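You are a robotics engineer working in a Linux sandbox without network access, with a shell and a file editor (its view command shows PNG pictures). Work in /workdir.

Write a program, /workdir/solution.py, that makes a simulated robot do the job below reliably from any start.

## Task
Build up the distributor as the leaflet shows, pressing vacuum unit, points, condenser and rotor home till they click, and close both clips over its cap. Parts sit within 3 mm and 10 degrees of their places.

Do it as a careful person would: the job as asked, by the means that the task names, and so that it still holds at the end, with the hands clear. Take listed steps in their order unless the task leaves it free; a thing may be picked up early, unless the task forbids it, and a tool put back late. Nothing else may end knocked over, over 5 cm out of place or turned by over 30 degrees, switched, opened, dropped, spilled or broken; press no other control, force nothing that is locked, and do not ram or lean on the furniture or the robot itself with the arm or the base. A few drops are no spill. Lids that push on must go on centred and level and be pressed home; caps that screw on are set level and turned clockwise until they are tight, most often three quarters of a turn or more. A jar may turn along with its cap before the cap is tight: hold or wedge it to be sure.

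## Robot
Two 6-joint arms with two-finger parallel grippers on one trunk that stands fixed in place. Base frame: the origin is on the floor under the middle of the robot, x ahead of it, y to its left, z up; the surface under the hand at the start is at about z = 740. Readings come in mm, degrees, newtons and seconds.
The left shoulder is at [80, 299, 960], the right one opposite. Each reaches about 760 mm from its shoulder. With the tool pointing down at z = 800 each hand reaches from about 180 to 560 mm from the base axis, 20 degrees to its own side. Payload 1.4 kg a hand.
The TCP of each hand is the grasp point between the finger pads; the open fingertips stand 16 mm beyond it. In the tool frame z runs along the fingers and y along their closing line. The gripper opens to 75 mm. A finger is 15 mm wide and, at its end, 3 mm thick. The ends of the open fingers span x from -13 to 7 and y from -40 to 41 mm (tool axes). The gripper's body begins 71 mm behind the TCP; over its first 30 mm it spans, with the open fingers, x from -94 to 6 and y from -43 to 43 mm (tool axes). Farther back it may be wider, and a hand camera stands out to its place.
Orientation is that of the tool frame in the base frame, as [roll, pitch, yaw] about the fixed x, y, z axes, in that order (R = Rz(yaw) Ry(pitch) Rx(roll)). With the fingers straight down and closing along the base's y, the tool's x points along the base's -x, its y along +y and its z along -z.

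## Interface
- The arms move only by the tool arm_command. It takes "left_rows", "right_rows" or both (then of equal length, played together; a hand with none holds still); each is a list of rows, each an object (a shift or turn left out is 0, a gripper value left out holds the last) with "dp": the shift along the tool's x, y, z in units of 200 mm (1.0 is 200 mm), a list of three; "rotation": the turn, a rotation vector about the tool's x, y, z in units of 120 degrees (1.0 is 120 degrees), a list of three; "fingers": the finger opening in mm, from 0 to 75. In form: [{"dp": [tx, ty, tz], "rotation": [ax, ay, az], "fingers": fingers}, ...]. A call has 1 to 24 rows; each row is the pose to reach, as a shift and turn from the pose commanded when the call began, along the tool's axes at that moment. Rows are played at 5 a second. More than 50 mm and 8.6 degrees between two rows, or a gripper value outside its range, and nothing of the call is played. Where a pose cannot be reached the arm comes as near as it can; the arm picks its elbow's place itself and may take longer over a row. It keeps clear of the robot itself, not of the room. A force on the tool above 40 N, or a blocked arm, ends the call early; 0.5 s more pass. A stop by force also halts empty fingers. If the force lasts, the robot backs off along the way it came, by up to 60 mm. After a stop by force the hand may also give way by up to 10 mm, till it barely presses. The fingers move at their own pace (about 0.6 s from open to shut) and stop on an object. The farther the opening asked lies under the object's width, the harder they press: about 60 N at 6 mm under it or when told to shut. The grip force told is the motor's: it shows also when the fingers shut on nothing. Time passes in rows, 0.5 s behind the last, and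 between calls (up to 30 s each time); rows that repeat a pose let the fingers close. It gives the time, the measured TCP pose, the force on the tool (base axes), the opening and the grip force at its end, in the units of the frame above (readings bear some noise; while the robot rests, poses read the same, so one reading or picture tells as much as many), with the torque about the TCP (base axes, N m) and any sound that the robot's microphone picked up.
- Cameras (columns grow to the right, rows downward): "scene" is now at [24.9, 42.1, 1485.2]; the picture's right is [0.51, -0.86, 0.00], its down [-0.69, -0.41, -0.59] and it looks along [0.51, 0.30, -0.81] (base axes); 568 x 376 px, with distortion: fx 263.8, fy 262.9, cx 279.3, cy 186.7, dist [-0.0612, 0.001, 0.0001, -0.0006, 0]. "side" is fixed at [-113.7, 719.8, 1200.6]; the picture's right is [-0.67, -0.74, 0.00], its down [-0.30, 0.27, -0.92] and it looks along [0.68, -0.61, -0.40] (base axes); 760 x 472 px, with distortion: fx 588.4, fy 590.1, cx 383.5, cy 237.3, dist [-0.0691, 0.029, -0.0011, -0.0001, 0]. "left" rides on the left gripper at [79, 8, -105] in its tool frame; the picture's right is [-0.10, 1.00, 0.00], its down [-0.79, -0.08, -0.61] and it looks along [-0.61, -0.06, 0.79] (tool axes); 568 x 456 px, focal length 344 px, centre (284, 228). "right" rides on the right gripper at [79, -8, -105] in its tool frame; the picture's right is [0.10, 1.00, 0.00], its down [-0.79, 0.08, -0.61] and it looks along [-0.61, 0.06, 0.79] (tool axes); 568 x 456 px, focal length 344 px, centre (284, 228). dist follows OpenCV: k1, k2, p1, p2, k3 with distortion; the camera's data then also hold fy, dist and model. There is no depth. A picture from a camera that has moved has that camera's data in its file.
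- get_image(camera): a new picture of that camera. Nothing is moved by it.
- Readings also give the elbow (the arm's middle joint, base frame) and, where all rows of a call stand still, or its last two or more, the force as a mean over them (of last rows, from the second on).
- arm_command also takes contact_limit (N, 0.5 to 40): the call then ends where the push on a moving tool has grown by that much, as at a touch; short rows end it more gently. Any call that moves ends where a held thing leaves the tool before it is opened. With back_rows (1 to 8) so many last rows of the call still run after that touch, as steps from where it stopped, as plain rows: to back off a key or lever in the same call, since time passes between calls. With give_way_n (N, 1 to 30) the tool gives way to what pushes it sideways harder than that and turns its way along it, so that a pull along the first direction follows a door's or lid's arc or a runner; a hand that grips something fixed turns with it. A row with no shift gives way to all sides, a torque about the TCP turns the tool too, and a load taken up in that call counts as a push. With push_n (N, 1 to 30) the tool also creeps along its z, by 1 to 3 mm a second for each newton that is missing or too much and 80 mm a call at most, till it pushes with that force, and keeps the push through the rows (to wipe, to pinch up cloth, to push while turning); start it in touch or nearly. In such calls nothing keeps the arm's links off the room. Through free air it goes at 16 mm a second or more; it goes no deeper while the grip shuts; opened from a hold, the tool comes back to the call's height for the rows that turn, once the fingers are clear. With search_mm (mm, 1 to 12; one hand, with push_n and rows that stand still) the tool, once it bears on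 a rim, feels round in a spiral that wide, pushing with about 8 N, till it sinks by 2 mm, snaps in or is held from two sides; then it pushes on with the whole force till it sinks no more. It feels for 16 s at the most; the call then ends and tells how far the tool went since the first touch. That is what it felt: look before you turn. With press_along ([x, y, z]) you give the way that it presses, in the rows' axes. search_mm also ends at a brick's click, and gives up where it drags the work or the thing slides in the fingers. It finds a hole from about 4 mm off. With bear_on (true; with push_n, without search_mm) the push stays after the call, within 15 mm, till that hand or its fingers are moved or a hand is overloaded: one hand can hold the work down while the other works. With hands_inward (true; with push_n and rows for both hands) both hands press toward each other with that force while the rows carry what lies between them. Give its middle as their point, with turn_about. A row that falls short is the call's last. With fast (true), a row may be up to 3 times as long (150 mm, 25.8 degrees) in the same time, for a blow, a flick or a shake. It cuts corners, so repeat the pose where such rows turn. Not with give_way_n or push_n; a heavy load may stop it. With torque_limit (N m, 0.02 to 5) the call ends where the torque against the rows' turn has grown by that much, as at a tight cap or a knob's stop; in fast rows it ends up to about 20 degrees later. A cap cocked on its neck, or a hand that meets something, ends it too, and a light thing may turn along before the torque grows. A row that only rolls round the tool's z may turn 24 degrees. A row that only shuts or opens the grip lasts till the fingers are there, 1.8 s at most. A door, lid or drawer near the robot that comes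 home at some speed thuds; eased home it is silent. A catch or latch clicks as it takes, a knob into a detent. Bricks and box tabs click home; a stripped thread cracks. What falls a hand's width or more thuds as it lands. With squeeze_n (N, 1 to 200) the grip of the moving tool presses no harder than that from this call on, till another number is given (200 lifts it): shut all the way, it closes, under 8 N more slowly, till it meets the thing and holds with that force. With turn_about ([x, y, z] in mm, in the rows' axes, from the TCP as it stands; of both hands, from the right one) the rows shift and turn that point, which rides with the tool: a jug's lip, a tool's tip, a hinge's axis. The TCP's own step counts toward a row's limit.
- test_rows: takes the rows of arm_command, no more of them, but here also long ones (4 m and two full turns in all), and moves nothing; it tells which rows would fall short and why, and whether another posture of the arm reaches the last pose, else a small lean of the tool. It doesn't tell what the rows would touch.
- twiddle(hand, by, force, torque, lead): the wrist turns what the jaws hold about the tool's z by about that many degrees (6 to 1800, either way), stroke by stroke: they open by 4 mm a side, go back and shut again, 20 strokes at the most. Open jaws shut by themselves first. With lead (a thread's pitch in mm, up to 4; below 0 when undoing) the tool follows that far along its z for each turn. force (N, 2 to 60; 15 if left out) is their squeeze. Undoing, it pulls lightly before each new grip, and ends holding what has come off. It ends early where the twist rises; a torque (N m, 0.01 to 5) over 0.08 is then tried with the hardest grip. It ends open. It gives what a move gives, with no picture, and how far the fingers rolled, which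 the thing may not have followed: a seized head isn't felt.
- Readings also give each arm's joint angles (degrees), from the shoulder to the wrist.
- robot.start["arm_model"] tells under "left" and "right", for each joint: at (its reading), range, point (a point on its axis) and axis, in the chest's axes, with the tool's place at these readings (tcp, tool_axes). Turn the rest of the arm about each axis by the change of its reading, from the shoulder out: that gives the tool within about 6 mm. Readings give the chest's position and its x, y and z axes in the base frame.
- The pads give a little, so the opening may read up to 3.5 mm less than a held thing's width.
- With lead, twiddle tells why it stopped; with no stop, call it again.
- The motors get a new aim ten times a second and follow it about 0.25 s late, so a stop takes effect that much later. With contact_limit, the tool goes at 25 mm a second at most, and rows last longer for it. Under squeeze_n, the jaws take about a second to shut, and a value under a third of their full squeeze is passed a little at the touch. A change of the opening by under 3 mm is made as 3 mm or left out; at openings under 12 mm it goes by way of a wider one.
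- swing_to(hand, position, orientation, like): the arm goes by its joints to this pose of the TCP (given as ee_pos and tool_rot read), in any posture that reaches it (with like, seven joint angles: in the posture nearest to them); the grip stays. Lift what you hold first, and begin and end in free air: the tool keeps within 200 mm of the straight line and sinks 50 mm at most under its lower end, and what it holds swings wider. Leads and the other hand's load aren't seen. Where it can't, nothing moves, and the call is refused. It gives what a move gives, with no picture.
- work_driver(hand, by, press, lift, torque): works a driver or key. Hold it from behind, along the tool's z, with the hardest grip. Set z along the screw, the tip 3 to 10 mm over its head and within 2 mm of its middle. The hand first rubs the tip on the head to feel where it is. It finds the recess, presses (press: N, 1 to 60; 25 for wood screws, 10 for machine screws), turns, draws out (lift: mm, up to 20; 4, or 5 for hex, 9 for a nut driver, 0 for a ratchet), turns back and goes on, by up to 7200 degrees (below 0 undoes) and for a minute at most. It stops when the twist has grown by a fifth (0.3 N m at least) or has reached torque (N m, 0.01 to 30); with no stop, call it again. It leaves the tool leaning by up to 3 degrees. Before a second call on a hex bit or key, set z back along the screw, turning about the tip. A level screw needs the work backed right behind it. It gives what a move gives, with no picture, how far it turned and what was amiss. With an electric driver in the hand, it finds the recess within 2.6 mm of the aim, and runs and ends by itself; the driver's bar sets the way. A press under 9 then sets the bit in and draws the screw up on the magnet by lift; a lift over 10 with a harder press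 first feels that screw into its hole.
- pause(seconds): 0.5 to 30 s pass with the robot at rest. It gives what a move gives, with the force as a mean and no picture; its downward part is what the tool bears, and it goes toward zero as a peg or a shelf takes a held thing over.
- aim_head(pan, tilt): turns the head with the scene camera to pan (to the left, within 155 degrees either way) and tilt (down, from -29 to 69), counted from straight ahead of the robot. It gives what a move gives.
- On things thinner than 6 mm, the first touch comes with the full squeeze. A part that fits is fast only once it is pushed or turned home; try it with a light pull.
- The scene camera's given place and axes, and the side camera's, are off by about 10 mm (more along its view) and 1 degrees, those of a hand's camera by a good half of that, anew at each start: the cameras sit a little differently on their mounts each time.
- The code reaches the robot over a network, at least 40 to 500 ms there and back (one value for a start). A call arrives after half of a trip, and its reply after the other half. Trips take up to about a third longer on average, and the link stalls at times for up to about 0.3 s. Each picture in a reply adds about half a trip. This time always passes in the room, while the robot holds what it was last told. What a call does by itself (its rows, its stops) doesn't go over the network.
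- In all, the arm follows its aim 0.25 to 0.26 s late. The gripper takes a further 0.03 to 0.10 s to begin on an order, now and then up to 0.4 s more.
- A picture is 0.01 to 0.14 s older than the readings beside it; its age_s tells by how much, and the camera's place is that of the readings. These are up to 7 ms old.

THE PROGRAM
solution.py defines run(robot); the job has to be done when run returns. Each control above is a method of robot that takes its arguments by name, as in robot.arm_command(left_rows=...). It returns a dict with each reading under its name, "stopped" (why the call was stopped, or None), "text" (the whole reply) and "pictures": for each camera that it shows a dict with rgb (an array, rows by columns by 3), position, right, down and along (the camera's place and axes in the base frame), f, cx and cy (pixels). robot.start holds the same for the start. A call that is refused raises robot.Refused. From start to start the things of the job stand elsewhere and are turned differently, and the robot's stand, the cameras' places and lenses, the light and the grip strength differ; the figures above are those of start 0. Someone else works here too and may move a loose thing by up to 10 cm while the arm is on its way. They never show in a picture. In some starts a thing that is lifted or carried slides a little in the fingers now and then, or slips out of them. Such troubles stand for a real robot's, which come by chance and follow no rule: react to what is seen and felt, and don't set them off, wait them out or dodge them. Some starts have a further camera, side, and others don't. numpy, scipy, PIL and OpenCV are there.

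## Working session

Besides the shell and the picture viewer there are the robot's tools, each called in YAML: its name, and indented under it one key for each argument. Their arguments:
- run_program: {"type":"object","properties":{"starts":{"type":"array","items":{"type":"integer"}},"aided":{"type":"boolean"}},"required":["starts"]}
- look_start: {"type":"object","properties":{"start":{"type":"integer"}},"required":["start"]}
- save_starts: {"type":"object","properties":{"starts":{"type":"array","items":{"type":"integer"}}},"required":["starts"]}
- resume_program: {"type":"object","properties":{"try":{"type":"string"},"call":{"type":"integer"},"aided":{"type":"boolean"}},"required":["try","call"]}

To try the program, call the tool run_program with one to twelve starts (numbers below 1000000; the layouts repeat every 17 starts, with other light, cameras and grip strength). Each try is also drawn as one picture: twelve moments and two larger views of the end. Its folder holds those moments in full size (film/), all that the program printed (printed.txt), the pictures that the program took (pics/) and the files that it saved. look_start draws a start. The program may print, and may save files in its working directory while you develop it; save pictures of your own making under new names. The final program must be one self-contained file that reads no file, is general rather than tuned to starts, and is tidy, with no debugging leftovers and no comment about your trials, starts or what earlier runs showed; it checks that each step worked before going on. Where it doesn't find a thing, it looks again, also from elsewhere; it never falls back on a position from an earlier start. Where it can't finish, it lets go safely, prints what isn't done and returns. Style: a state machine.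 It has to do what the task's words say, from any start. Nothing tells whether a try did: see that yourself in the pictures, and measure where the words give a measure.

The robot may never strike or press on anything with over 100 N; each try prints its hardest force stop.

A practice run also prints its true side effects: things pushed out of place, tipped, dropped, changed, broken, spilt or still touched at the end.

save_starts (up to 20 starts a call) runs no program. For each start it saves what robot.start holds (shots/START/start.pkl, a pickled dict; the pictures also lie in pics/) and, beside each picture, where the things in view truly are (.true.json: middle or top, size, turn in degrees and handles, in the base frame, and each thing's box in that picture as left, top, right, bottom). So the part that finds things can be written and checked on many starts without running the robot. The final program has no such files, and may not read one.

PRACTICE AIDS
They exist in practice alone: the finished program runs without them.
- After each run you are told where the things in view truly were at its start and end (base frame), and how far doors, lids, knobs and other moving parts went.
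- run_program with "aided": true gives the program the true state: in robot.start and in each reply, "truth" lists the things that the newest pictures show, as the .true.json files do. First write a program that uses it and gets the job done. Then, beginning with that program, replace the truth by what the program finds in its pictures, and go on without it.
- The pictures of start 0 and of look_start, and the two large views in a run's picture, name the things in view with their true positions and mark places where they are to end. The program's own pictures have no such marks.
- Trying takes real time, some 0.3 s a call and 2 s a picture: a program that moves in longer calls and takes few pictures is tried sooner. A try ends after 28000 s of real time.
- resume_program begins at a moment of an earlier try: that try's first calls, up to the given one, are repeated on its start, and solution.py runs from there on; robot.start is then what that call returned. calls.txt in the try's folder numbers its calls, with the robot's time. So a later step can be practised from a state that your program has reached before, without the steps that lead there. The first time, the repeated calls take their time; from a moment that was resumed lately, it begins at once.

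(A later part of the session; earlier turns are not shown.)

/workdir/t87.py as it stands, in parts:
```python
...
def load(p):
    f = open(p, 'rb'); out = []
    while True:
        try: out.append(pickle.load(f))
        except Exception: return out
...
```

```bash
cd /workdir && sed -n 430,600p src/h_job.py && cat src/g_crew.py
```

```text
    def check(self):
        """Makes sure that the part has clicked, or else that it is seen to sit in its place."""
        kind = self.part.kind
        if not (self.seat.clicks and self.clicked):
            self.inspect()
            if self.part not in self.world.marks:
                self.last_place = self.part.middle
                self.world.things.remove(self.part)
                return self.seek_aloft
            if self.seat.clicks or not self.sits():
                raise Setback(f"the {kind.name} does not sit right")
        self.tries, self.shunned = 0, []
        if self.step + 1 < len(SEATS) and SEATS[self.step + 1].turned_in:
            self.step += 1
            if not self.sits():
                return self.choose
        turn = step_between(self.place_near(self.part.frame), self.part.frame)[5]
        self.world.things.remove(self.part)
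        place = self.base_frame(self.seat) @ self.seat.frames[0] @ pose(rz(turn))
        self.seated.append(near_place(kind, place, SNUG_SPREAD))
        self.world.things.append(self.seated[-1])
        self.step += 1
        return self.choose

    # ---- states: the clips and the end

    def clip_way(self, side, rot):
        """Tool poses that bring the shut fingertips under a clip's tab and lift it up to the cap."""
        hinge = clip_frame(self.housing.frame, side, 0)
        return [pose(hinge[:3, :3] @ rot, carry(hinge, (0, radius * sin(angle), radius * cos(angle))))
                @ shift(*-FINGERTIP) for radius, angle in CLIP_ARC]

    def plan_clip(self, side):
        """The arm that closes a clip best, and the tool's turn in the axes of the clip's hinge."""
        options, inward = [], -side * self.housing.frame[:3, 1]
        for swing, lean, roll in itertools.product(range(-75, 76, 15), (55, 45, 35, 25), range(0, 360, 15)):
            rot = rz(swing) @ rx(-lean) @ rz(roll) @ DOWN
            ramp = (FINGER_FACES @ rot[2]).max()
            way = self.clip_way(side, rot) if ramp > sin(21) else []
            for arm in self.arms:
                path = [arm.joints_for(tool) for tool in way[::2] + way[-1:]]
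                if path and min(map(joint_room, path)) > 4:
                    strain = arm.strain(25 * inward, carry(way[-1], FINGERTIP), path[-1])
                    cost = 10 * max(0, 0.65 - ramp) + abs(swing) / 40 + np.abs(strain).max() / 10
                    options.append((cost + max(0, 2 - joint_room(path[-1] + strain)) / 4, arm, rot, path))
        best = None
        for cost, arm, rot, path in sorted(options, key=lambda option: option[0]):
            if best is None or cost < best[0]:
                away = min(arm_gap(self.others(*self.seated, self.housing, *self.world.find(CLIP)), arm, joints, 0)
                           for joints in path)
                close = min(things_gap(self.seated, shift(*(-12 * inward)) @ arm.tool_at(joints), 0) for joints in path)
                cost += max(0, 15 - away) / 3 + max(0, 15 - close) / 2
                if away > 4 and close > 10 and (best is None or cost < best[0]):
                    best = cost, arm, rot
        if best is None:
            raise Setback("a clip is out of reach")
        return best[1:]

    def close_clip(self):
        """Lifts a clip with the fingertips and presses it over the cap till it clicks."""
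        side, self.move, self.clicks = self.open_clips[0], None, self.link.clicks
        arm, rot = self.plan_clip(side)
        self.travel(arm, arm.reach(self.clip_way(side, rot)[0]), 0)
        self.track_assembly(self.look(arm))
        way, inward = self.clip_way(side, rot), -side * self.housing.frame[:3, 1]
        self.way_out = shift(*(-50 * inward)) @ way[-1]
        arm.glide(way[1], 3)
        arm.follow([arm.reach(tool) for tool in way[2:]], free=False)
        arm.glide(shift(*(-10 * inward)) @ way[-1], 2.5, free=False)
        arm.settle(shift(*(-5 * inward)) @ way[-1], 1.2)
        arm.glide(way[-1], 1, free=False)
        if not self.press_till_click(arm, way[-1], inward, carry(way[-1], FINGERTIP), 15):
            raise Setback("a clip does not click")
        self.open_clips.pop(0)
        self.clips[side].frame = clip_frame(self.housing.frame, side, 0)
        self.back_out(arm)
        return self.choose

    def review(self):
        """Looks the work over till the cap is seen in its seat and each clip against it."""
        def worth(arm, joints):
            return -abs(carry(inv(self.housing.frame), arm.tool_at(joints)[:3, 3])[1] - 80 * sum(unseen)) / 40

        place, unseen, sprung, cap_sits = self.seated[-1].prior, {1, -1}, set(), False
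        for distance in (250, 280) * 3:
            view = self.look_at(place[:3, 3], distance, worth=worth) if unseen or not cap_sits else None
            if view:
                self.world.track(view, self.housing)
                self.seated[-1] = cap = self.world.track_seated(view, self.seated[-1], place)
                cap_sits = cap_sits or cap in self.world.marks and SEATS[-1].holds(cap, place)
                angles = {side: self.clip_angle(view, side) for side in unseen}
                unseen -= {side for side, angle in angles.items() if angle in (0, 15)}
                sprung |= {side for side, angle in angles.items() if angle}
        self.open_clips = list(sprung & unseen)
        if not cap_sits:
            self.step -= 1
            return self.give_up
        return self.choose if self.open_clips else self.finish

    def finish(self):
        self.park()
        print("The distributor is built up and both clips are closed.")

    # ---- states: after a setback

    def after(self, setback):
        print(f"Setback: {setback}")
        self.tries += 1
        return self.recover if self.tries < PATIENCE + 6 else self.give_up

    def back_out(self, arm):
        """Draws the hand back. After a stop its aim may lie well beyond it, which a swing then sets right."""
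        way_out, self.way_out = self.way_out, None
        if way_out is not None:
            arm.glide(way_out, 3, free=False)
            if not arm.aim_known and arm.miss(way_out) > 10:
                arm.swing(arm.reach(way_out))

    def recover(self):
        """Backs out of where the arm was stopped, and has what it still holds laid down."""
        arm, move = self.working, self.move
        if self.floor:
            return self.start
        if move and arm is move.arm:
            self.shunned.append((move.part.kind, arm, move.grasp.tool))
            if arm.load:
                arm.set_fingers(0)
            if arm.load and arm.opening < move.grasp.width - 5:
                self.last_place, arm.load = carry(arm.tool, arm.load.middle), None
            if arm.load is None:
                arm.set_fingers(move.grasp.opening)
            elif move.final and (self.seat.turned_in or self.docked and self.clicked):
                return self.release
        if arm:
            self.back_out(arm)
        if arm and arm.load:
            move.final = False
            return self.convey
        return self.choose

    def give_up(self):
        """Lets go, clears the hands and tells what is left to do."""
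        left = [seat.kind.name for seat in SEATS[self.step:] if not seat.turned_in or seat is self.seat]
        print("Not done:", ", ".join(left + ["clip"] * len(self.open_clips)))
        with contextlib.suppress(Setback):
            if self.working and self.working.load:
                self.let_down(self.working)
            self.park()

    def let_down(self, arm):
        """Lowers the load till it rests on something, and opens the fingers."""
        height = carry(arm.tool @ arm.load.frame, arm.load.kind.cloud)[:, 2].min() - TABLE
        with contextlib.suppress(Setback):
            arm.play(arm.line(shift(0, 0, -height) @ arm.tool, 5), contact_limit=12)
        arm.load = None
        arm.set_fingers(self.move.grasp.opening)


def run(robot):
    job = Job(robot)
    state = job.start
    while state:
        try:
            state = state()
        except (Setback, np.linalg.LinAlgError) as setback:
            state = job.after(setback)
# ----------------------------------------------------------------------------------------------
# Moving about and looking
# ----------------------------------------------------------------------------------------------

LOOSE = [CAP, PLATE, SHAFT, VACUUM, ROTOR, BLOCK, POINTS, WEIGHT, WEIGHT, CONDENSER]


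def clip_frame(housing, side, angle):
    return housing @ pose(rz(90 - 90 * side)) @ pose(rx(-angle), CLIP_PIVOT)


class Crew:
    """The two arms, of which one works while the other is parked, and what they know of the bench."""

    def __init__(self, robot):
        self.link = Link(robot)
        self.arms = [Arm(self.link, name) for name in ("left", "right")]
        self.world = World(self.arms)
        self.floor, self.working, self.visited, self.clips = 130, None, [], {}

    @property
    def housing(self):
        return self.world.find(HOUSING)[0]

    @staticmethod
    def parking(arm):
        return nominal_joints(arm.side, pose(DOWN, (200, 420 * arm.side, 980)))

    def park(self):
        if self.working:
            self.travel(self.working, self.parking(self.working))
            # A stop of either arm moves the aims of both, so that of a parked arm cannot be trusted.
            self.working.aim_known, self.working = False, None

    def travel(self, arm, goal, opening=None):
        """Takes an arm to joint angles on a route clear of everything known."""
        if self.working is not arm:
            self.park()
        self.working = arm
        paths = (route(self.world.things, arm, goal, self.floor, care) for care in (1, 0.6, 0.3, 0.1))
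        path = goal is not None and next(filter(None, paths), None)
        if not path:
            raise Setback(f"the {arm.name} arm finds no route")
        arm.tweak = np.eye(4)
        if not arm.aim_known:
            arm.go(path[:1])
            with contextlib.suppress(Setback):
                arm.swing(path[0])
        arm.go(path)
        if opening is not None and abs(arm.opening - opening) > 2:
            arm.set_fingers(opening)

    @staticmethod
    def rise(arm, height):
        joints = raised(arm, arm.tool, height)
        if joints is not None:
            arm.go([joints])

    def look(self, arm):
        for old in self.world.views if not self.floor else []:
            old.picture = old.cover = None
        view = View(arm, self.link.picture(arm.name))
        if arm.load is None and len(self.world.mounts[arm]) < 5:
            self.world.measure_mount(view)
        return view

    def look_at(self, point, distance, arms=None, worth=None):
        """Looks at a point from a good place that has not been used for it before."""
        options = []
        for arm in arms or self.arms:
            for cost, joints in viewpoints(self.world.things, arm, point, distance, self.floor):
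                repeats = sum(other is arm and np.abs(joints - seen).max() < 12 for other, seen in self.visited[-12:])
                cost += 2 * repeats + 0.5 * (arm is not self.working) + norm(point - arm.foot) / 200
                options.append((cost - (worth(arm, joints) if worth else 0), arm, joints))
        for _, arm, joints in sorted(options, key=lambda option: option[0])[:6]:
            if arm is not self.working or route(self.world.things, arm, joints, self.floor):
                self.visited.append((arm, joints))
                self.travel(arm, joints)
                return self.look(arm)
        return None

    def sweep(self, interest, limit):
        """Yields views of the bench that go where the interest is greatest and use it up."""
        interest = interest.astype(np.float32)
        for _ in range(limit):
            smooth = cv2.GaussianBlur(interest, (0, 0), 40 / GRID_PACE)
            point = GRID[np.unravel_index(smooth.argmax(), smooth.shape)]
            interest *= 1 - 0.6 * (np.linalg.norm(GRID - point, axis=2) < 70)
            view = self.look_at(point, 350) or self.look_at(point, 430)
            if view:
                yield view
                interest *= 1 - 0.8 * self.shown(view)

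    def shown(self, view):
        """The part of the grid that a view shows well."""
        self.world.cover(view)
        return cv2.erode(view.shows(GRID)[1].astype(np.uint8), np.ones((13, 13), np.uint8))

    def bench(self, depth=250):
        """The part of the grid that belongs to the job: round the housing and not under the leaflet."""
        x, y, _ = np.moveaxis(carry(inv(self.housing.frame), GRID), -1, 0)
        behind, beside, _ = np.moveaxis(carry(inv(self.world.find(LEAFLET)[0].frame), GRID), -1, 0)
        return (np.abs(x) < depth) & (np.abs(y) < 470) & ((behind < 0) | (np.abs(beside) > 210))

    def spot(self, view, kinds, region, anyhow=False):
        """Adds the things of these kinds that a view shows in a region to the map."""
        for kind in kinds:
            self.world.cover(view)
            rests = kind.rests if anyhow or kind is SHAFT else kind.rests[:2 if kind is POINTS else 1]
            points = self.world.spots(view, kind, region)
            fit = best_of(self.world.identify(view, kind, point, rests) for point in points)
            if fit:
                self.world.add(view, kind, fit)

    def missing(self, kinds):
        return [kind for index, kind in enumerate(kinds) if kinds[:index].count(kind) >= len(self.world.find(kind))]

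    def find_housing(self):
        ahead = (GRID[..., 0] > 320) & (np.linalg.norm(GRID[..., :2], axis=2) < 680)
        for view in self.sweep(ahead * np.exp(-(GRID[..., 1] / 400) ** 2) * (GRID[..., 0] < 560), 16):
            self.spot(view, [HOUSING], ahead)
            if self.world.find(HOUSING):
                return view
        raise Setback("the housing was not found")

    def calibrate(self, arm):
        """Looks at the housing from the places that tell most about an arm's errors."""
        def worth(_, joints):
            slopes = self.world.slopes_to(arm, joints, self.housing) / VIEW_NOISE[:, None]
            return 0.5 * np.linalg.slogdet(np.eye(6) + slopes @ self.world.covariance @ slopes.T)[1]

        views = []
        for _ in range(7):
            view = (self.look_at(self.housing.middle, 250, [arm], worth)
                    or self.look_at(self.housing.middle, 400, [arm], worth))
            fit = view and self.world.fit(view, self.housing)
            fit = fit and fit.slide().settle().best_turn(HOUSING.alike)
            if fit and fit.plausible:
                self.world.record(view, self.housing, fit)
                views.append(view)
            if view is None or len(views) == 4:
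                break
        return views

    def survey(self):
        """Finds the housing, learns the arms' errors by it, and finds the leaflet and the parts."""
        self.world, self.working = World(self.arms), None
        for arm in sorted(self.arms, key=lambda arm: -arm.side * arm.tool[1, 3]):
            arm.swing(self.parking(arm))
            arm.aim_known = False
        views = [self.find_housing()]
        self.world.things.append(Thing(LEAFLET, self.housing.frame @ shift(110, 0, 0)))
        for arm in sorted(self.arms, key=lambda arm: arm is not self.working):
            views += self.calibrate(arm)
        self.housing.anchor(np.eye(6) * 0.02 ** 2)
        self.clips = {side: Thing(CLIP, clip_frame(self.housing.frame, side, CLIP_OPEN), np.diag(CLIP_SPREAD ** 2))
                      for side in (1, -1)}
        self.world.things += self.clips.values()
        self.world.place_leaflet(views)
        interest = self.bench().astype(float)
        for view in views:
            self.spot(view, self.missing(LOOSE), self.bench())
            interest *= 1 - 0.8 * self.shown(view)
        for count, view in enumerate(self.sweep(interest, 20)):
            views.append(view)
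            self.study(view, self.missing(LOOSE), self.bench(), anyhow=count > 9)
            if not self.missing(LOOSE):
                break
        self.world.place_leaflet(views)
        for view in views:
            self.spot(view, self.missing(LOOSE), self.bench())
        self.floor = 0

    def study(self, view, kinds, region, anyhow):
        """Measures the large things that a view shows and looks for those that are missing."""
        for kind in (HOUSING, CAP, PLATE):
            for thing in self.world.find(kind):
                self.world.track(view, thing)
        self.spot(view, kinds, region, anyhow)

    def clip_angle(self, view, side):
        """The angle at which a view shows a clip, or None where it is not made out."""
        clip, fits = self.clips[side], {}
        for angle in range(CLIP_OPEN, -1, -15):
            clip.frame = clip_frame(self.housing.frame, side, angle)
            fits[angle] = self.world.measure(view, clip)
        angle = max(filter(fits.get, fits), key=lambda angle: fits[angle].score, default=None)
        clip.frame = clip_frame(self.housing.frame, side, angle or 0)
        return angle
```

```bash
cd /workdir && cat src/d_arm.py && grep -n "^def raised" -A16 src/f_plan.py && grep -n "^def route" -B2 -A45 src/f_plan.py
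```

```text
# ----------------------------------------------------------------------------------------------
# The arms: kinematics, and moves that allow for soft joints with friction
# ----------------------------------------------------------------------------------------------

JOINT_LOW = np.array([-148, -88, 22, -88, 2, -118.0])
JOINT_HIGH = np.array([173, 118, 175, 88, 178, 118.0])
STIFFNESS = np.array([80, 80, 80, 10, 10, 10]) * DEG
FRICTION = np.array([0.32, 0.7, 0.32, 0.27, 0.35, 0.3])
BACKLASH = 0.1
FOREARM, FOREARM_ANGLE = math.hypot(245, 60), heading((245, 60))

# An arm's errors: the shift of its foot, its joints' zeros, their sag per metre of lever, and the
# step from the wrist's nominal tool to the fingers.
ERRORS_MEAN = np.array([0] * 9 + [0, 1.5, 0.3, 4.5, 4.5, 0] + [-1.9, 0, -1.8, 0, 0, 0])
ERRORS_SPREAD = np.array([9, 9, 6] + [1.5, 1.5, 1.5, 2.5, 2, 2] + [0.01, 0.8, 0.8, 2.5, 3, 0.01]
                         + [1, 1, 1.5, 0.2, 0.2, 0.2])


class Setback(Exception):
    """A step did not go as planned."""


def link_frames(side, joints):
    """The frames of the six joints and of the tool."""
    frames = [pose(rz(-side * joints[0]), (60, 300 * side, 960))]
    for link in ((ry(joints[1]), (20, 0, 0)), (ry(joints[2] - 90), (0, 0, 264)), (ry(joints[3] - 90), (245, 0, 60)),
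                 (rx(side * (joints[4] - 90)), (0, 0, -74)), (rz(side * joints[5]),), (DOWN, (-44, 0, -166.3))):
        frames.append(frames[-1] @ pose(*link))
    return np.array(frames)


def joint_axes(side, frames):
    return frames[range(6), :3, [2, 1, 1, 1, 0, 2]] * np.array([-side, 1, 1, 1, side, side])[:, None]


def joint_slopes(side, frames, frame):
    """The step that a frame on the hand takes, in its own axes, per degree of each joint."""
    axes = joint_axes(side, frames)
    shifts = np.cross(axes, frame[:3, 3] - frames[:6, :3, 3]) * DEG
    return np.hstack([shifts @ frame[:3, :3], axes @ frame[:3, :3]]).T


def levers(side, joints):
    """The lever of the hand's weight about each joint, in metres."""
    frames = link_frames(side, joints)
    reach, axes = carry(frames[6], (-34, 0, -100)) - frames[:6, :3, 3], joint_axes(side, frames)
    return (reach[:, 0] * axes[:, 1] - reach[:, 1] * axes[:, 0]) / 1000


def nominal_joints(side, tool):
    """The joint angles for a tool pose, or None where it is out of reach."""
    wrist = carry(tool, (-44, 0, -166.3)) - (60, 300 * side, 960)
    turn = rz(-heading(wrist)) @ tool[:3, :3] @ DOWN
    pitch, roll = heading((turn[2, 2], turn[0, 2])), -math.asin(min(max(turn[1, 2], -1), 1)) / DEG
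    out, up = math.hypot(*wrist[:2]) - 20 + 74 * sin(pitch), wrist[2] + 74 * cos(pitch)
    straight = (out ** 2 + up ** 2 - 264 ** 2 - FOREARM ** 2) / (2 * 264 * FOREARM)
    if abs(straight) > 1:
        return None
    bend = math.acos(straight) / DEG
    shoulder = heading((up, out)) - heading((264 + FOREARM * straight, FOREARM * sin(bend)))
    elbow = bend + FOREARM_ANGLE
    return np.array([-side * heading(wrist), shoulder, elbow, wrap(pitch - shoulder - elbow + 180),
                     90 + side * roll, side * heading((turn[1, 1], turn[1, 0]))])


def joint_room(joints):
    """How many degrees the joint nearest to its limit has left."""
    return -1.0 if joints is None else float(np.minimum(joints - JOINT_LOW, JOINT_HIGH - joints).min())


def nominal_mount(side):
    along = unit([-0.6092, -0.0597 * side, 0.7907])
    down = unit(np.cross(along, [-0.0975 * side, 0.9952, 0]))
    return pose(np.array([np.cross(down, along), down, along]).T, (79.3, 7.7 * side, -104.8))


class Link:
    """The line to the robot: keeps the newest readings and counts the clicks heard, less the pops."""

    def __init__(self, robot):
        self.robot, self.readings, self.clicks = robot, robot.start, 0

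    def call(self, control, **arguments):
        try:
            self.readings = getattr(self.robot, control)(**arguments)
        except self.robot.Refused as refusal:
            raise Setback(f"{control} was refused: {refusal}") from None
        return self.listen(self.readings)

    def listen(self, reply):
        heard = str(reply.get("heard"))
        self.clicks += heard.count("snap") + heard.count("click") - heard.count("pop")
        return reply

    def picture(self, camera):
        return Picture(self.listen(self.robot.get_image(camera=camera))["pictures"][camera])


class Arm:
    """One arm. Joint angles are those that it reads; poses are the true ones, as far as known."""

    def __init__(self, link, name):
        self.link, self.name, self.side = link, name, 1 if name == "left" else -1
        self.foot = np.array([60, 300 * self.side, TABLE])
        self.errors = ERRORS_MEAN.copy()
        self.mount = nominal_mount(self.side)
        self.lead, self.drift, self.slack = np.array([FRICTION, -FRICTION]), np.zeros(6), np.zeros(6)
        self.aim, self.aim_known = self.joints, False
        self.load, self.tweak, self.barred = None, np.eye(4), []

    def reading(self, key):
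        return self.link.readings[f"{self.name}_{key}"]

    @property
    def joints(self):
        turn = Rotation.from_euler("xyz", self.reading("tool_rot"), degrees=True).as_matrix()
        joints = np.delete(self.reading("joint angles"), 2)
        frames = link_frames(self.side, joints)
        slopes = joint_slopes(self.side, frames, frames[6])
        miss = step_between(frames[6], pose(turn, self.reading("ee_pos")))
        trust = slopes.T * [0.2, 0.2, 0.2, 1, 1, 1]
        return joints + np.linalg.solve(trust @ slopes + np.eye(6), trust @ miss) + self.slack

    @property
    def opening(self):
        return self.reading("opening")

    @property
    def tool(self):
        return self.tool_at(self.joints) @ self.tweak

    def true_frames(self, joints):
        frames = link_frames(self.side, joints + self.errors[3:9] + self.errors[9:15] * levers(self.side, joints))
        frames[:, :3, 3] += self.errors[:3]
        frames[6] = frames[6] @ step_pose(self.errors[15:])
        return frames

    def tool_at(self, joints):
        return self.true_frames(joints)[6]

    def camera_slopes(self, joints):
        """The camera's pose, and the step that it takes for each of the arm's errors."""
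        frames = self.true_frames(joints)
        camera = frames[6] @ self.mount
        slopes = joint_slopes(self.side, frames, camera)
        return camera, np.hstack([np.vstack([camera[:3, :3].T, np.zeros((3, 3))]), slopes,
                                  slopes * levers(self.side, joints), adjoint(inv(self.mount))])

    def joints_for(self, tool):
        """The joint angles that truly put the tool there, or None."""
        bare = shift(*-self.errors[:3]) @ tool @ inv(step_pose(self.errors[15:]))
        joints = nominal_joints(self.side, bare)
        if joints is None:
            return None
        joints -= self.errors[3:9]
        return joints - self.errors[9:15] * levers(self.side, joints)

    def reach(self, tool):
        joints = self.joints_for(tool @ inv(self.tweak))
        if joint_room(joints) < 0:
            raise Setback(f"the {self.name} arm cannot reach a pose")
        return joints

    def strain(self, force, point, joints=None):
        """How far the joints must be aimed beyond their places to press with a force at a point."""
        slopes = joint_slopes(self.side, self.true_frames(self.joints if joints is None else joints), pose(at=point))
        return slopes[:3].T @ force / (1000 * DEG * STIFFNESS)

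    def burden(self):
        """The strain that carries the load."""
        if self.load is None:
            return np.zeros(6)
        return self.strain(self.load.kind.weight * UP, carry(self.tool, self.load.middle))

    def play(self, aims, fingers=None, **options):
        """Aims the joints at these angles in turn, five a second."""
        steps, last, self.drift = [], self.aim, np.zeros(6)
        for aim in aims:
            aim = np.clip(aim, JOINT_LOW - [0, 0, 4, 0, 0, 0], JOINT_HIGH)
            way = step_between(link_frames(self.side, last)[6], link_frames(self.side, aim)[6])
            count = math.ceil(max(norm(way[:3]) / 44, norm(way[3:]) / 8, 0.5))
            steps += list(np.linspace(last, aim, count + 1)[1:])
            last = aim
        self.take_up_slack(steps)
        for first in range(0, len(steps), 24):
            start = link_frames(self.side, self.aim)[6]
            ways = [step_between(start, link_frames(self.side, aim)[6]) for aim in steps[first:first + 24]]
            rows = [{"dp": (way[:3] / 200).tolist(), "rotation": (way[3:] / 120).tolist()} for way in ways]
            if fingers is not None:
                rows[0]["fingers"] = float(fingers)
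            reply = self.link.call("arm_command", **{f"{self.name}_rows": rows}, **options)
            self.aim = steps[first + len(rows) - 1]
            if reply["stopped"] or "out of reach" in reply["text"]:
                self.aim, self.aim_known = self.joints, False
                self.barred += [self.aim] * ("would meet" in reply["text"])
                raise Setback(f"the {self.name} arm was stopped: {reply['stopped'] or 'out of reach'}")

    def take_up_slack(self, aims):
        """Follows the backlash of the first joint, the one that no weight holds to one side."""
        link, drag = self.joints[0], FRICTION[0] - BACKLASH
        motor = link - self.slack[0]
        for aim in aims:
            motor = np.clip(motor, aim[0] - drag, aim[0] + drag)
            link = np.clip(link, motor - BACKLASH, motor + BACKLASH)
        self.slack[0] = link - motor

    def swing(self, joints):
        """Goes to these joint angles through free air, which also makes the aim known."""
        tool = link_frames(self.side, joints)[6]
        angles = Rotation.from_matrix(tool[:3, :3]).as_euler("xyz", degrees=True)
        self.take_up_slack([joints])
        reply = self.link.call("swing_to", hand=self.name, position=tool[:3, 3].tolist(),
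                               orientation=angles.tolist(), like=np.insert(joints, 2, 0).tolist())
        self.aim_known = not reply["stopped"]
        self.aim = joints if self.aim_known else self.joints

    def set_fingers(self, opening, **options):
        self.play([self.aim] * 4, fingers=min(max(opening, 0), 75), **options)

    def line(self, goal, pace):
        """Joint angles along a straight line to a tool pose, at so many millimetres a row."""
        start = self.tool
        way = step_between(start, goal)
        count = math.ceil(max(norm(way[:3]), 3 * norm(way[3:]), 0.01) / pace)
        return [self.reach(blend(start, goal, k / count)) for k in range(1, count + 1)]

    def follow(self, path, load=0, free=True):
        """Goes along joint angles, aiming each joint ahead by as much as friction holds it back."""
        start, strain = self.joints, self.burden() + load
        lag = self.aim - start - self.burden()
        leads = np.where(self.drift == [[1], [-1]], lag, self.lead)
        lead, ways, place, aims = np.clip(lag, leads[1], leads[0]), np.zeros(6), start, []
        for index, joints in enumerate(path):
            ahead = path[min(index + 3, len(path) - 1)] - place
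            ways = np.where(np.abs(ahead) > 0.06, np.sign(ahead), ways)
            lead = np.select([ways > 0, ways < 0], leads, lead)
            if not aims:
                rows = math.ceil(np.abs(start + lead + strain - self.aim).max() / 0.4)
                aims += list(np.linspace(self.aim, start + lead + strain, min(rows, 6) + 1)[1:])
            aims.append(joints + lead + strain)
            place = joints
        self.play(aims)
        if free:
            lag = self.aim - self.joints - strain
            self.drift = ways * (ways * (self.joints - start) > 0.1) * (np.abs(lag) < FRICTION + 1)
            self.lead += 0.2 * (self.drift == [[1], [-1]]) * (lag - self.lead)

    def bear(self, stages, point):
        """Eases the aim from stage to stage, each of them joint angles and a force to press with at a point."""
        aims = [self.aim]
        for joints, force in stages:
            strain = self.strain(force, point)
            aim = joints + strain + np.clip(2 * strain, self.lead[1], self.lead[0]) + self.burden()
            aims += list(np.linspace(aims[-1], aim, min(math.ceil(np.abs(aim - aims[-1]).max() / 0.8), 6) + 2)[1:])
        self.play(aims[1:])

    def go(self, corners):
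        """Goes briskly from one set of joint angles to the next, and slows down toward the last."""
        path, self.drift = [self.joints], np.zeros(6)
        for corner in corners:
            way = step_between(self.tool_at(path[-1]), self.tool_at(corner))
            count = math.ceil(max(norm(way[:3]) / 28, norm(way[3:]) / 6.5, np.abs(corner - path[-1]).max() / 6) - 0.02)
            path += list(np.linspace(path[-1], corner, count + 1)[1:])
        if len(path) > 1:
            path[-1:] = [path[-2] + share * (path[-1] - path[-2]) for share in (0.6, 0.85, 1)]
            try:
                self.follow(path[1:], free=False)
            except Setback as setback:
                if "force" in str(setback) or "blocked" in str(setback):
                    ahead = path[np.abs(np.array(path) - self.joints).max(axis=1).argmin():]
                    self.barred.append(ahead[:3][-1])
                raise

    def glide(self, goal, pace=1.5, free=True):
        """Goes straight to a pose. Free means that nothing ought to touch the hand on its way."""
        self.follow(self.line(goal, pace), free=free)
        if free and self.miss(goal) > 15:
            raise Setback(f"the {self.name} hand is held up")

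    def miss(self, goal):
        return norm(carry(self.tool - goal, (0, 0, 10)))

    def settle(self, goal, tolerance):
        """Glides to a pose, and again while the readings show the fingertips too far from it."""
        for _ in range(4):
            self.glide(goal)
            if self.miss(goal) < tolerance:
                break
85:def raised(arm, tool, height):
86-    """Joint angles that hold the tool so much higher, drawn in as far as the arm's reach demands."""
87-    inward = unit((arm.foot - tool[:3, 3]) * [1, 1, 0])
88-    for drawn in np.arange(0, 2.01, 0.125) * height:
89-        joints = arm.joints_for(shift(*(height * UP + drawn * inward)) @ tool)
90-        if joint_room(joints) > 1:
91-            return joints
92-    return None
93-
94-
95-def withdrawn(tool, height):
96-    """The tool drawn back along its fingers, and from there upward."""
97-    return shift(0, 0, max(height - DRAW_BACK, 0)) @ tool @ shift(0, 0, -min(height, DRAW_BACK))
98-
99-
100-def descent(tool):
101-    return [withdrawn(tool, height) for height in (0, 11, DRAW_BACK, 38, HOVER)]
102-
103-
104:def route(things, arm, goal, floor=0, care=1.0):
105-    """Joint angles that lead clear of everything to the goal: aside if need be, up, across and down."""
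106-    start, opening = arm.joints, arm.opening
107-    ends = [(joints, arm.tool_at(joints), arm_gap(things, arm, joints, opening, floor)) for joints in (start, goal)]
108-
109-    def clear(a, b):
110-        way = step_between(arm.tool_at(a), arm.tool_at(b))
111-        for joints in np.linspace(a, b, math.ceil(max(norm(way[:3]) / 15, np.abs(b - a).max() / 5)) + 1)[1:]:
112-            place = arm.tool_at(joints)[:3, 3]
113-            needed = min(24, *(min(gap - 2, 5) + 0.15 * max(norm((place - tool[:3, 3]) * [1, 1, 0.3]) - 12, 0)
114-                               for _, tool, gap in ends))
115-            if arm_gap(things, arm, joints, opening, floor) < min(needed, care * needed):
116-                return False
117-        return True
118-
119-    cruise = 160 if norm((ends[0][1] - ends[1][1])[:2, 3]) > 60 else 0
120-    levels = TABLE + np.concatenate([np.arange(cruise, 361, 40), np.arange(cruise - 40, -1, -40)])
121-    for sidestep in [np.zeros(3)] + [45 * rz(course)[:, 0] for course in range(0, 360, 45)]:
122-        aside = arm.joints_for(shift(*sidestep) @ ends[0][1]) if sidestep.any() else start
123-        for level in levels if aside is start or joint_room(aside) > 1 and clear(start, aside) else []:
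124-            corners = [joints if tool[2, 3] > level else raised(arm, arm.tool_at(joints), level - tool[2, 3])
125-                       for joints, (_, tool, _) in zip((aside, goal), ends)]
126-            if all(corner is not None for corner in corners):
127-                path = [aside, *corners, goal]
128-                if clear(*corners) and clear(*path[:2]) and clear(*path[2:]):
129-                    return path[aside is start:]
130-    return None
131-
132-
133-def viewpoints(things, arm, point, distance, floor=0):
134-    """Joint angles from which the arm's camera shows a point clear of the fingers, the best first."""
135-    found, outward = [], heading(point - arm.foot)
136-    for turn, tilt in itertools.product(range(-100, 101, 25), (-15, 0, 15, 30, 42)):
137-        rot = rz(outward + turn) @ ry(-tilt) @ DOWN
138-        eye = point - distance * rot @ [-sin(19), 0, cos(19)]
139-        place = eye - rot @ arm.mount[:3, 3]
140-        joints = arm.joints_for(pose(rot, place)) if norm((place - arm.foot)[:2]) > 175 else None
141-        if joint_room(joints) > 4 and arm_gap(things, arm, joints, arm.opening, floor) > 20:
142-            hidden = points_gap([t for t in things if norm(t.middle - point) > t.kind.mesh.radius],
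143-                                np.linspace(point, eye, 25)[2:], 15) < 15
144-            found.append((abs(turn) / 100 + abs(tilt - 5) / 30 + 3 * hidden, joints))
145-    return sorted(found, key=lambda entry: entry[0])
146-
147-
148-class Grasp:
149-    """A way to hold a part: the tool's pose in the part's axes. A firm one will do for seating it."""
```

```bash
cd /workdir && cat runs/082_start310/printed.txt; cat src/z_dev.py | head -150; cat exp/slid.py
```

```text
Setback: the points is not between the fingers
Setback: the left arm cannot reach a pose
Setback: the condenser does not click
Setback: the condenser is no longer where it was
Setback: the condenser was not found
Setback: the condenser was not found
Setback: the condenser is no longer where it was
Setback: the condenser was not found
Not done: condenser, shaft, weight, weight, rotor, cap, clip, clip


# ---------------------------------------------------------------- development only
import pickle, sys, os, time, collections
np.set_printoptions(precision=2, suppress=True, linewidth=200)
LOG = open('log.txt', 'w', buffering=1)
DEV = dict(calls=0, pics=0, truth={}, t=0.0)
def note(*a): print(f"[{DEV['calls']} t{DEV['t']:.0f} p{DEV['pics']}]", *[np.round(x, 2) if isinstance(x, (float, np.ndarray)) else x for x in a], file=LOG)
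class Tap:
    def __init__(s, robot): s.r = robot; s.start = robot.start; s.Refused = robot.Refused; s.f = open('tape.pkl', 'wb'); pickle.dump(('start', {}, dict(robot.start)), s.f)
    def __getattr__(s, name):
        def f(**k):
            r = getattr(s.r, name)(**k); DEV['calls'] += 1; DEV['t'] = r.get('t', DEV['t']); DEV['pics'] += name == 'get_image'
            pickle.dump((name, k, {a: b for a, b in r.items() if a != 'pictures' or name == 'get_image'}), s.f); s.f.flush()
            if 'truth' in r: DEV['truth'] = r['truth']
            if name == 'get_image': DEV['rgb'] = r['pictures'][k['camera']]['rgb']
            if name != 'get_image':
                extra = [l for l in r['text'].split('\n') if not l.startswith(('left', 'right', 't:', 'chest', 'head'))]
                if r['stopped'] or r.get('heard') or 'out of reach' in r['text']: note('TEXT', r['stopped'], r.get('heard'), [l for l in extra if 'reach' in l], [l for l in r['text'].split('\n') if 'out of reach' in l])
            return r
        return f
_pinit = Picture.__init__
def pinit(s, d): _pinit(s, d); s.raw = d['rgb']; s.no = DEV['pics']; s.call = DEV['calls']
Picture.__init__ = pinit
os.makedirs('fits', exist_ok=True); FITS = open('fits.pkl', 'wb')
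def shot(fit, label, size=220):
    pic = fit.picture; u = pic.project(carry(fit.frame, fit.mesh.points)); c = (u.min(0) + u.max(0)) / 2; h = (u.max(0) - u.min(0)).max() / 2 * 1.3 + 8; z = size / (2 * h)
    M = np.array([[-z, 0, size / 2 + z * c[0]], [0, -z, size / 2 + z * c[1]]]); im = cv2.warpAffine(np.ascontiguousarray(pic.raw[:, :, ::-1]), M, (size, size), flags=cv2.INTER_CUBIC)
    for p in fit.outline().pixels[::1 if z > 1.5 else 2]: cv2.circle(im, tuple(np.round((M @ [*p, 1]) * 8).astype(int)), 3, (0, 0, 255), -1, cv2.LINE_AA, 3)
    for k, t in enumerate((f'p{pic.no} {label}', f'{fit.support:.2f} {fit.colour:.2f} {fit.shown:.2f}')):
        cv2.putText(im, t, (2, 12 + 13 * k), 0, .42, (0, 0, 0), 3); cv2.putText(im, t, (2, 12 + 13 * k), 0, .42, (0, 255, 255), 1)
    nm = lambda m: next((k.name for k in KINDS.values() if k.mesh is m), None) or float(m.points[1, 1] * 2 - 4)
    pickle.dump(dict(pic=pic.no, call=pic.call, kind=nm(fit.mesh), frame=fit.frame, others=[(nm(m), f) for m, f in fit.others], label=label, support=fit.support, colour=fit.colour, shown=fit.shown), FITS); FITS.flush()
    DEV['n'] = DEV.get('n', 0) + 1; cv2.imwrite(f"fits/{DEV['n']:03d}_p{pic.no:03d}_{label.replace(' ', '_')}.png", im)
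_record = World.record
def record(s, view, thing, fit):
    before = step_between(inv(view.camera) @ thing.frame, fit.frame); _record(s, view, thing, fit); shot(fit, thing.kind.name[:6])
    note('  saw', view.arm.name[0], thing.kind.name, f'{fit.support:.2f} {fit.colour:.2f} {fit.shown:.2f}', 'at', thing.middle, 'miss', before, 'noise', view.noise, view.arm.slack[0])
World.record = record

def noted(s, view, fit):
    shot(fit, 'held'); L = view.arm.load; F = view.arm.mount @ fit.frame
    note('  held', L.kind.name, f'{fit.support:.2f} {fit.colour:.2f} {fit.shown:.2f}', 'vs prior', step_between(np.eye(4), F @ inv(L.prior)), 'open', view.arm.opening)
Arm.force = property(lambda s: np.array(s.link.readings.get(f"{s.name}_mean force", s.reading("wrist_force"))))
_pl = Fit.plausible.fget
def pl(s): DEV['fit'] = s; return _pl(s)
Fit.plausible = property(pl)
_tl = World.track_load
def track_load(s, view, *g):
    ok = _tl(s, view, *g); noted(s, view, DEV['fit']); return ok
World.track_load = track_load
def truth_of(kind):
    KN = {WEIGHT: 'advance weight', PLATE: 'breaker plate', POINTS: 'breaker points', CONDENSER: 'condenser', CAP: 'distributor cap', SHAFT: 'distributor shaft', ROTOR: 'rotor', VACUUM: 'vacuum unit', CLIP: 'spring clip'}
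    T = DEV['truth']; T = T.get('things', []) if isinstance(T, dict) else T
    return [(t['centre'], t.get('yaw'), t.get('tilt')) for t in T if KN[kind] in t['name']]
def miss_of(s): a = s.move.arm; return s.base_frame(s.seat)[:3, :3].T @ (a.tool @ a.load.frame - s.goal)[:3, 3]
_sight = Job.sight
def sight(s):
    _sight(s); a = s.move.arm
    note('  SIGHT miss', miss_of(s), 'rot', step_between(s.goal, a.tool @ a.load.frame)[3:].round(1), 'F', a.force, 'truth', truth_of(s.seat.kind))
Job.sight = sight
_bear = Arm.bear
def bear(s, stages, point):
    try: _bear(s, stages, point)
    finally: note('  push', round(norm(stages[0][1])), 'miss', (s.tool - s.tool_at(stages[0][0]) @ s.tweak)[:3, 3].round(1), 'F', s.force, 'clicks', s.link.clicks)
Arm.bear = bear
_wiggle = Job.wiggle
def wiggle(s, *a):
    b = miss_of(s); _wiggle(s, *a); note('  wiggle', b.round(1), '->', miss_of(s).round(1), 'F', s.move.arm.force)
Job.wiggle = wiggle
_glide = Arm.glide
def glide(s, goal, *a, **k):
    _glide(s, goal, *a, **k); note('    glide', (s.tool - goal)[:3, 3].round(1), 'lag', (s.aim - s.joints - s.burden()).round(1))
Arm.glide = glide
KINDS = {k.name: k for k in globals().values() if isinstance(k, Kind)}
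def freeze(o, memo):
    import copy
    if id(o) in memo: return memo[id(o)]
    if isinstance(o, Kind): return ('@kind', o.name)
    if isinstance(o, (Tap, Picture, Mesh)): return None
    if isinstance(o, np.ndarray): return None if o.dtype == np.uint8 and o.size > 50000 else o
    if isinstance(o, collections.Counter): return ('@counter', dict(o))
    if isinstance(o, list): r = memo[id(o)] = []; r += [freeze(x, memo) for x in o]; return r
    if isinstance(o, tuple): return tuple(freeze(x, memo) for x in o)
    if isinstance(o, dict): return ('@dict', [(freeze(k, memo), freeze(v, memo)) for k, v in o.items()])
    if globals().get(type(o).__name__) is type(o):
        r = memo[id(o)] = {'@class': type(o).__name__}; r.update({k: freeze(v, memo) for k, v in vars(o).items() if k not in ('readings', 'robot')}); return r
    return o
def thaw(o, memo):
    if id(o) in memo: return memo[id(o)]
    if isinstance(o, list): r = memo[id(o)] = []; r += [thaw(x, memo) for x in o]; return r
    if isinstance(o, tuple):
        if len(o) == 2 and isinstance(o[0], str) and o[0].startswith('@'):
            return KINDS[o[1]] if o[0] == '@kind' else collections.Counter(o[1]) if o[0] == '@counter' else {thaw(k, memo): thaw(v, memo) for k, v in o[1]}
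        return tuple(thaw(x, memo) for x in o)
    if isinstance(o, dict):
        r = memo[id(o)] = object.__new__(globals()[o['@class']]); vars(r).update({k: thaw(v, memo) for k, v in o.items() if k != '@class'}); return r
    return o
os.makedirs('ck', exist_ok=True)
def checkpoint(job, state):
    rd = {k: v for k, v in job.link.readings.items() if k != 'pictures'}
    pickle.dump((freeze(job, {}), state.__name__, {k: DEV[k] for k in ('calls', 'pics')}, rd), open(f"ck/{DEV['calls']}.pkl", 'wb'))
def restore(robot, run, call):
    import glob
    frozen, name, dev, rd = pickle.load(open((glob.glob(f'/workdir/runs/{run}/ck/{call}.pkl') or glob.glob(f'/workdir/runs/{run}*/ck/{call}.pkl'))[0], 'rb')); DEV.update(dev)
    job = thaw(frozen, {}); job.link.robot = robot; job.link.readings = rd; vars(job).setdefault('presses', list(PRESSES))
    for k, v in vars(Job(type('R', (), dict(start=rd)))).items(): vars(job).setdefault(k, v)
    for a in job.arms:
        for k, v in vars(Arm(job.link, a.name)).items(): vars(a).setdefault(k, v)
    if not job.clips:
        job.clips = dict(zip((1, -1), job.world.find(CLIP)))
        for c in job.clips.values(): c.doubt = np.diag(CLIP_SPREAD ** 2)
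    if job.move: vars(job.move).setdefault('part', job.part); vars(job.move.grasp).setdefault('shifted', False); vars(job.move).setdefault('shoved', False)
    return job, getattr(job, {'approach': 'choose', 'close_clips': 'choose', 'finish': 'choose'}.get(name, name))
def describe(job, state):
    m = job.move; txt = ''
    if state.__name__ in ('approach', 'line_up', 'set_down') and m:
        tl = lambda F: round(angle_between((F @ m.grasp.tool)[:3, 2], -UP) * -np.sign((F @ m.grasp.tool)[2, 0]))
        txt = f"{job.part.kind.name} {m.arm.name} tilt {tl(job.part.frame)}/{tl(m.goal)} w{m.grasp.width} cost {m.cost:.1f} final {m.final} firm {m.grasp.firm} shoved {m.shoved} from {job.part.middle} to {m.goal[:3, 3]}"
    note('STATE', state.__name__, txt)

def gallery(job, n=5):
    """extra close views of the assembly"""
    used = []
    def worth(arm, joints):
        cam = arm.tool_at(joints) @ arm.mount; d = unit(cam[:3, 3] - point)
        return min([angle_between(d, u) for u in used] + [50]) / 8
    for k in range(n):
        point = carry(job.housing.frame, (-25 if job.step == 1 else 0, 0, 65 if job.step < 3 else 90))
        v = job.look_at(point, 175 if k % 2 == 0 else 210, None, worth) or job.look_at(point, 240, None, worth)
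        if v:
            used.append(unit(v.camera[:3, 3] - point))
            for t in [job.housing] + job.seated: job.world.track(v, t)

_track = World.track
def track(s, view, thing):
    ok = _track(s, view, thing)
    if not ok:
        fit = s.fit(view, thing)
        if fit and fit.slide().shown >= 0.12: fit.settle(); note('  NOT SEEN', thing.kind.name, f'{fit.support:.2f} {fit.colour:.2f} {fit.shown:.2f}'); shot(fit, 'not')
    return ok
World.track = track

_ca = Crew.clip_angle
def clip_angle(s, view, side):
    a = _ca(s, view, side); note('  CLIP', side, a); return a
Crew.clip_angle = clip_angle
def run(robot):
    import traceback
    tap = Tap(robot); job = Job(tap); _pl2 = World.place_leaflet; done = []
    def furnish():
        s = job.world; s.things[:] = [t for t in s.things if t not in job.seated]; job.seated.clear()
        for k in (0, 1, 2, 3, 5):
            seat = SEATS[k]; job.seated.append(near_place(seat.kind, job.base_frame(seat) @ seat.frames[0], SNUG_SPREAD)); s.things.append(job.seated[-1])
    def find_housing():
        F = shift(513, 175, TABLE); job.world.things.append(Thing(HOUSING, F, resting_doubt(HOUSING, F, 3, 1))); furnish()
        return job.look_at(job.housing.middle, 300, [job.arms[0]])
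    job.find_housing = find_housing
    def place(s, views):
        if not done:
            done.append(1); furnish()
            job.step = 6; goal = job.base_frame(job.seat) @ job.seat.frames[0]
            job.part = near_place(WEIGHT, goal, ASKEW_SPREAD); s.things.append(job.part)
        _pl2(s, views)
    World.place_leaflet = place
    try:
        job.survey(); arm = job.arms[0]
        job.move = Move(0, job.part, arm, GRASPS[WEIGHT][0], job.part.frame, True)
        job.look_at(job.part.middle, 190, [arm]); state = job.check
        while state and job.step < 8:
            describe(job, state); checkpoint(job, state); was = state.__name__
            try: state = state()
            except Setback as setback:
                note('SETBACK', was, setback); state = job.after(setback)
    except Exception: note(traceback.format_exc()); print(traceback.format_exc()[-600:])
    print('step', job.step)
```

```bash
cd /workdir && cat > t90.py <<'EOF'
import numpy as np, cv2, pickle
data = pickle.load(open('wb.pkl', 'rb'))
tint = lambda p: np.log(p[..., ::2] / p[..., 1:2])
REF = {}
for k, ims in data.items():
    px = np.vstack([im.reshape(-1, 3) for im in ims]).astype(np.float32) + 1; t = tint(px); ok = (t[:, 0] - t[:, 1] > .17) & (px[:, 1] > 95) & (t[:, 0] < .45)
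    H, a, b = np.histogram2d(t[ok, 0], t[ok, 1], bins=[np.arange(-.2, .5, .01), np.arange(-.9, .1, .01)]); i, j = np.unravel_index(cv2.GaussianBlur(H, (0, 0), 2).argmax(), H.shape); REF[k] = np.array([a[i], b[j]]) + .005
R = np.exp(np.array(list(REF.values()))); print('wood r', R[:, 0].min(), R[:, 0].max(), 'b', R[:, 1].min(), R[:, 1].max(), 'r/b', (R[:, 0] / R[:, 1]).min(), (R[:, 0] / R[:, 1]).max())
print(sorted([(round(float(np.exp(v[1])), 2), k) for k, v in REF.items()])[-8:])
print(sorted([(round(float(np.exp(v[0] - v[1])), 2), k) for k, v in REF.items()])[:8])
def fixed(im, hi=.88, ratio=1.19):
    px = im.reshape(-1, 3) + 1; r, b = px[:, 0] / px[:, 1], px[:, 2] / px[:, 1]
    return px[(r > .95) & (r < 1.45) & (b > .5) & (b < hi) & (r > ratio * b) & (px[:, 1] > 60)]
def rel(im, c=np.array([.07, -.16]), w=np.array([.13, .17])):
    px = im.reshape(-1, 3) + 1; t = tint(px) - tint(im[-20:, 30:-30].reshape(-1, 3).mean(axis=0) + 1)
    return px[np.all(np.abs(t - c) < w, axis=1) & (px[:, 1] > 60)]
def comb(s):
    def f(im):
        a, b = fixed(im), rel(im)
        return a if len(a) > s * len(b) else b
    return f
for name, f in [('old', fixed), ('hi.94', lambda im: fixed(im, .94)), ('hi1.0', lambda im: fixed(im, 1.0)), ('hi.97 r1.22', lambda im: fixed(im, .97, 1.22)), ('rel', rel)] + [(f'comb {s}', comb(s)) for s in (.2, .4, .6, .8)]:
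    E = {k: [np.abs(tint(np.median(np.vstack([f(im.astype(np.float32)), [180, 150, 105]]), axis=0)) - REF[k]).max() for im in ims] for k, ims in data.items()}
    v = np.concatenate(list(E.values())); worst = sorted(E, key=lambda k: -np.mean(E[k]))[:3]
    print(name, np.percentile(v, [50, 90, 97, 99, 100]).round(3), int((v > .05).sum()), [(k, round(float(np.mean(E[k])), 3)) for k in worst])
EOF
python t90.py
```

```text
wood r 1.025315120524429 1.3297620281214744 b 0.7153380863525602 0.9185122844014579 r/b 1.2336780599567427 1.8221188003905089
[(0.82, (237, 'right')), (0.82, (239, 'left')), (0.82, (259, 'right')), (0.82, (303, 'right')), (0.82, (313, 'left')), (0.84, (120, 'left')), (0.85, (239, 'right')), (0.92, (316, 'left'))]
[(1.23, (316, 'left')), (1.25, (303, 'right')), (1.27, (239, 'right')), (1.27, (313, 'left')), (1.3, (120, 'left')), (1.3, (307, 'right')), (1.31, (134, 'left')), (1.32, (239, 'left'))]
old [0.009 0.027 0.051 0.099 0.281] 43 [((316, 'left'), 0.154), ((303, 'left'), 0.048), ((281, 'right'), 0.032)]
hi.94 [0.009 0.026 0.046 0.079 0.154] 33 [((303, 'left'), 0.058), ((208, 'right'), 0.034), ((281, 'right'), 0.027)]
hi1.0 [0.009 0.026 0.046 0.077 0.154] 34 [((303, 'left'), 0.058), ((208, 'right'), 0.034), ((281, 'right'), 0.027)]
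hi.97 r1.22 [0.009 0.027 0.043 0.073 0.169] 30 [((303, 'left'), 0.048), ((208, 'right'), 0.033), ((281, 'right'), 0.031)]
rel [0.01  0.028 0.042 0.067 0.175] 29 [((303, 'left'), 0.089), ((281, 'right'), 0.035), ((238, 'right'), 0.027)]
comb 0.2 [0.009 0.026 0.044 0.058 0.175] 30 [((303, 'left'), 0.048), ((281, 'right'), 0.032), ((238, 'right'), 0.025)]
comb 0.4 [0.009 0.026 0.044 0.058 0.175] 30 [((303, 'left'), 0.053), ((281, 'right'), 0.032), ((238, 'right'), 0.025)]
comb 0.6 [0.009 0.027 0.045 0.062 0.175] 33 [((303, 'left'), 0.067), ((281, 'right'), 0.032), ((238, 'right'), 0.027)]
comb 0.8 [0.01  0.028 0.048 0.067 0.175] 37 [((303, 'left'), 0.081), ((281, 'right'), 0.033), ((238, 'right'), 0.027)]
```

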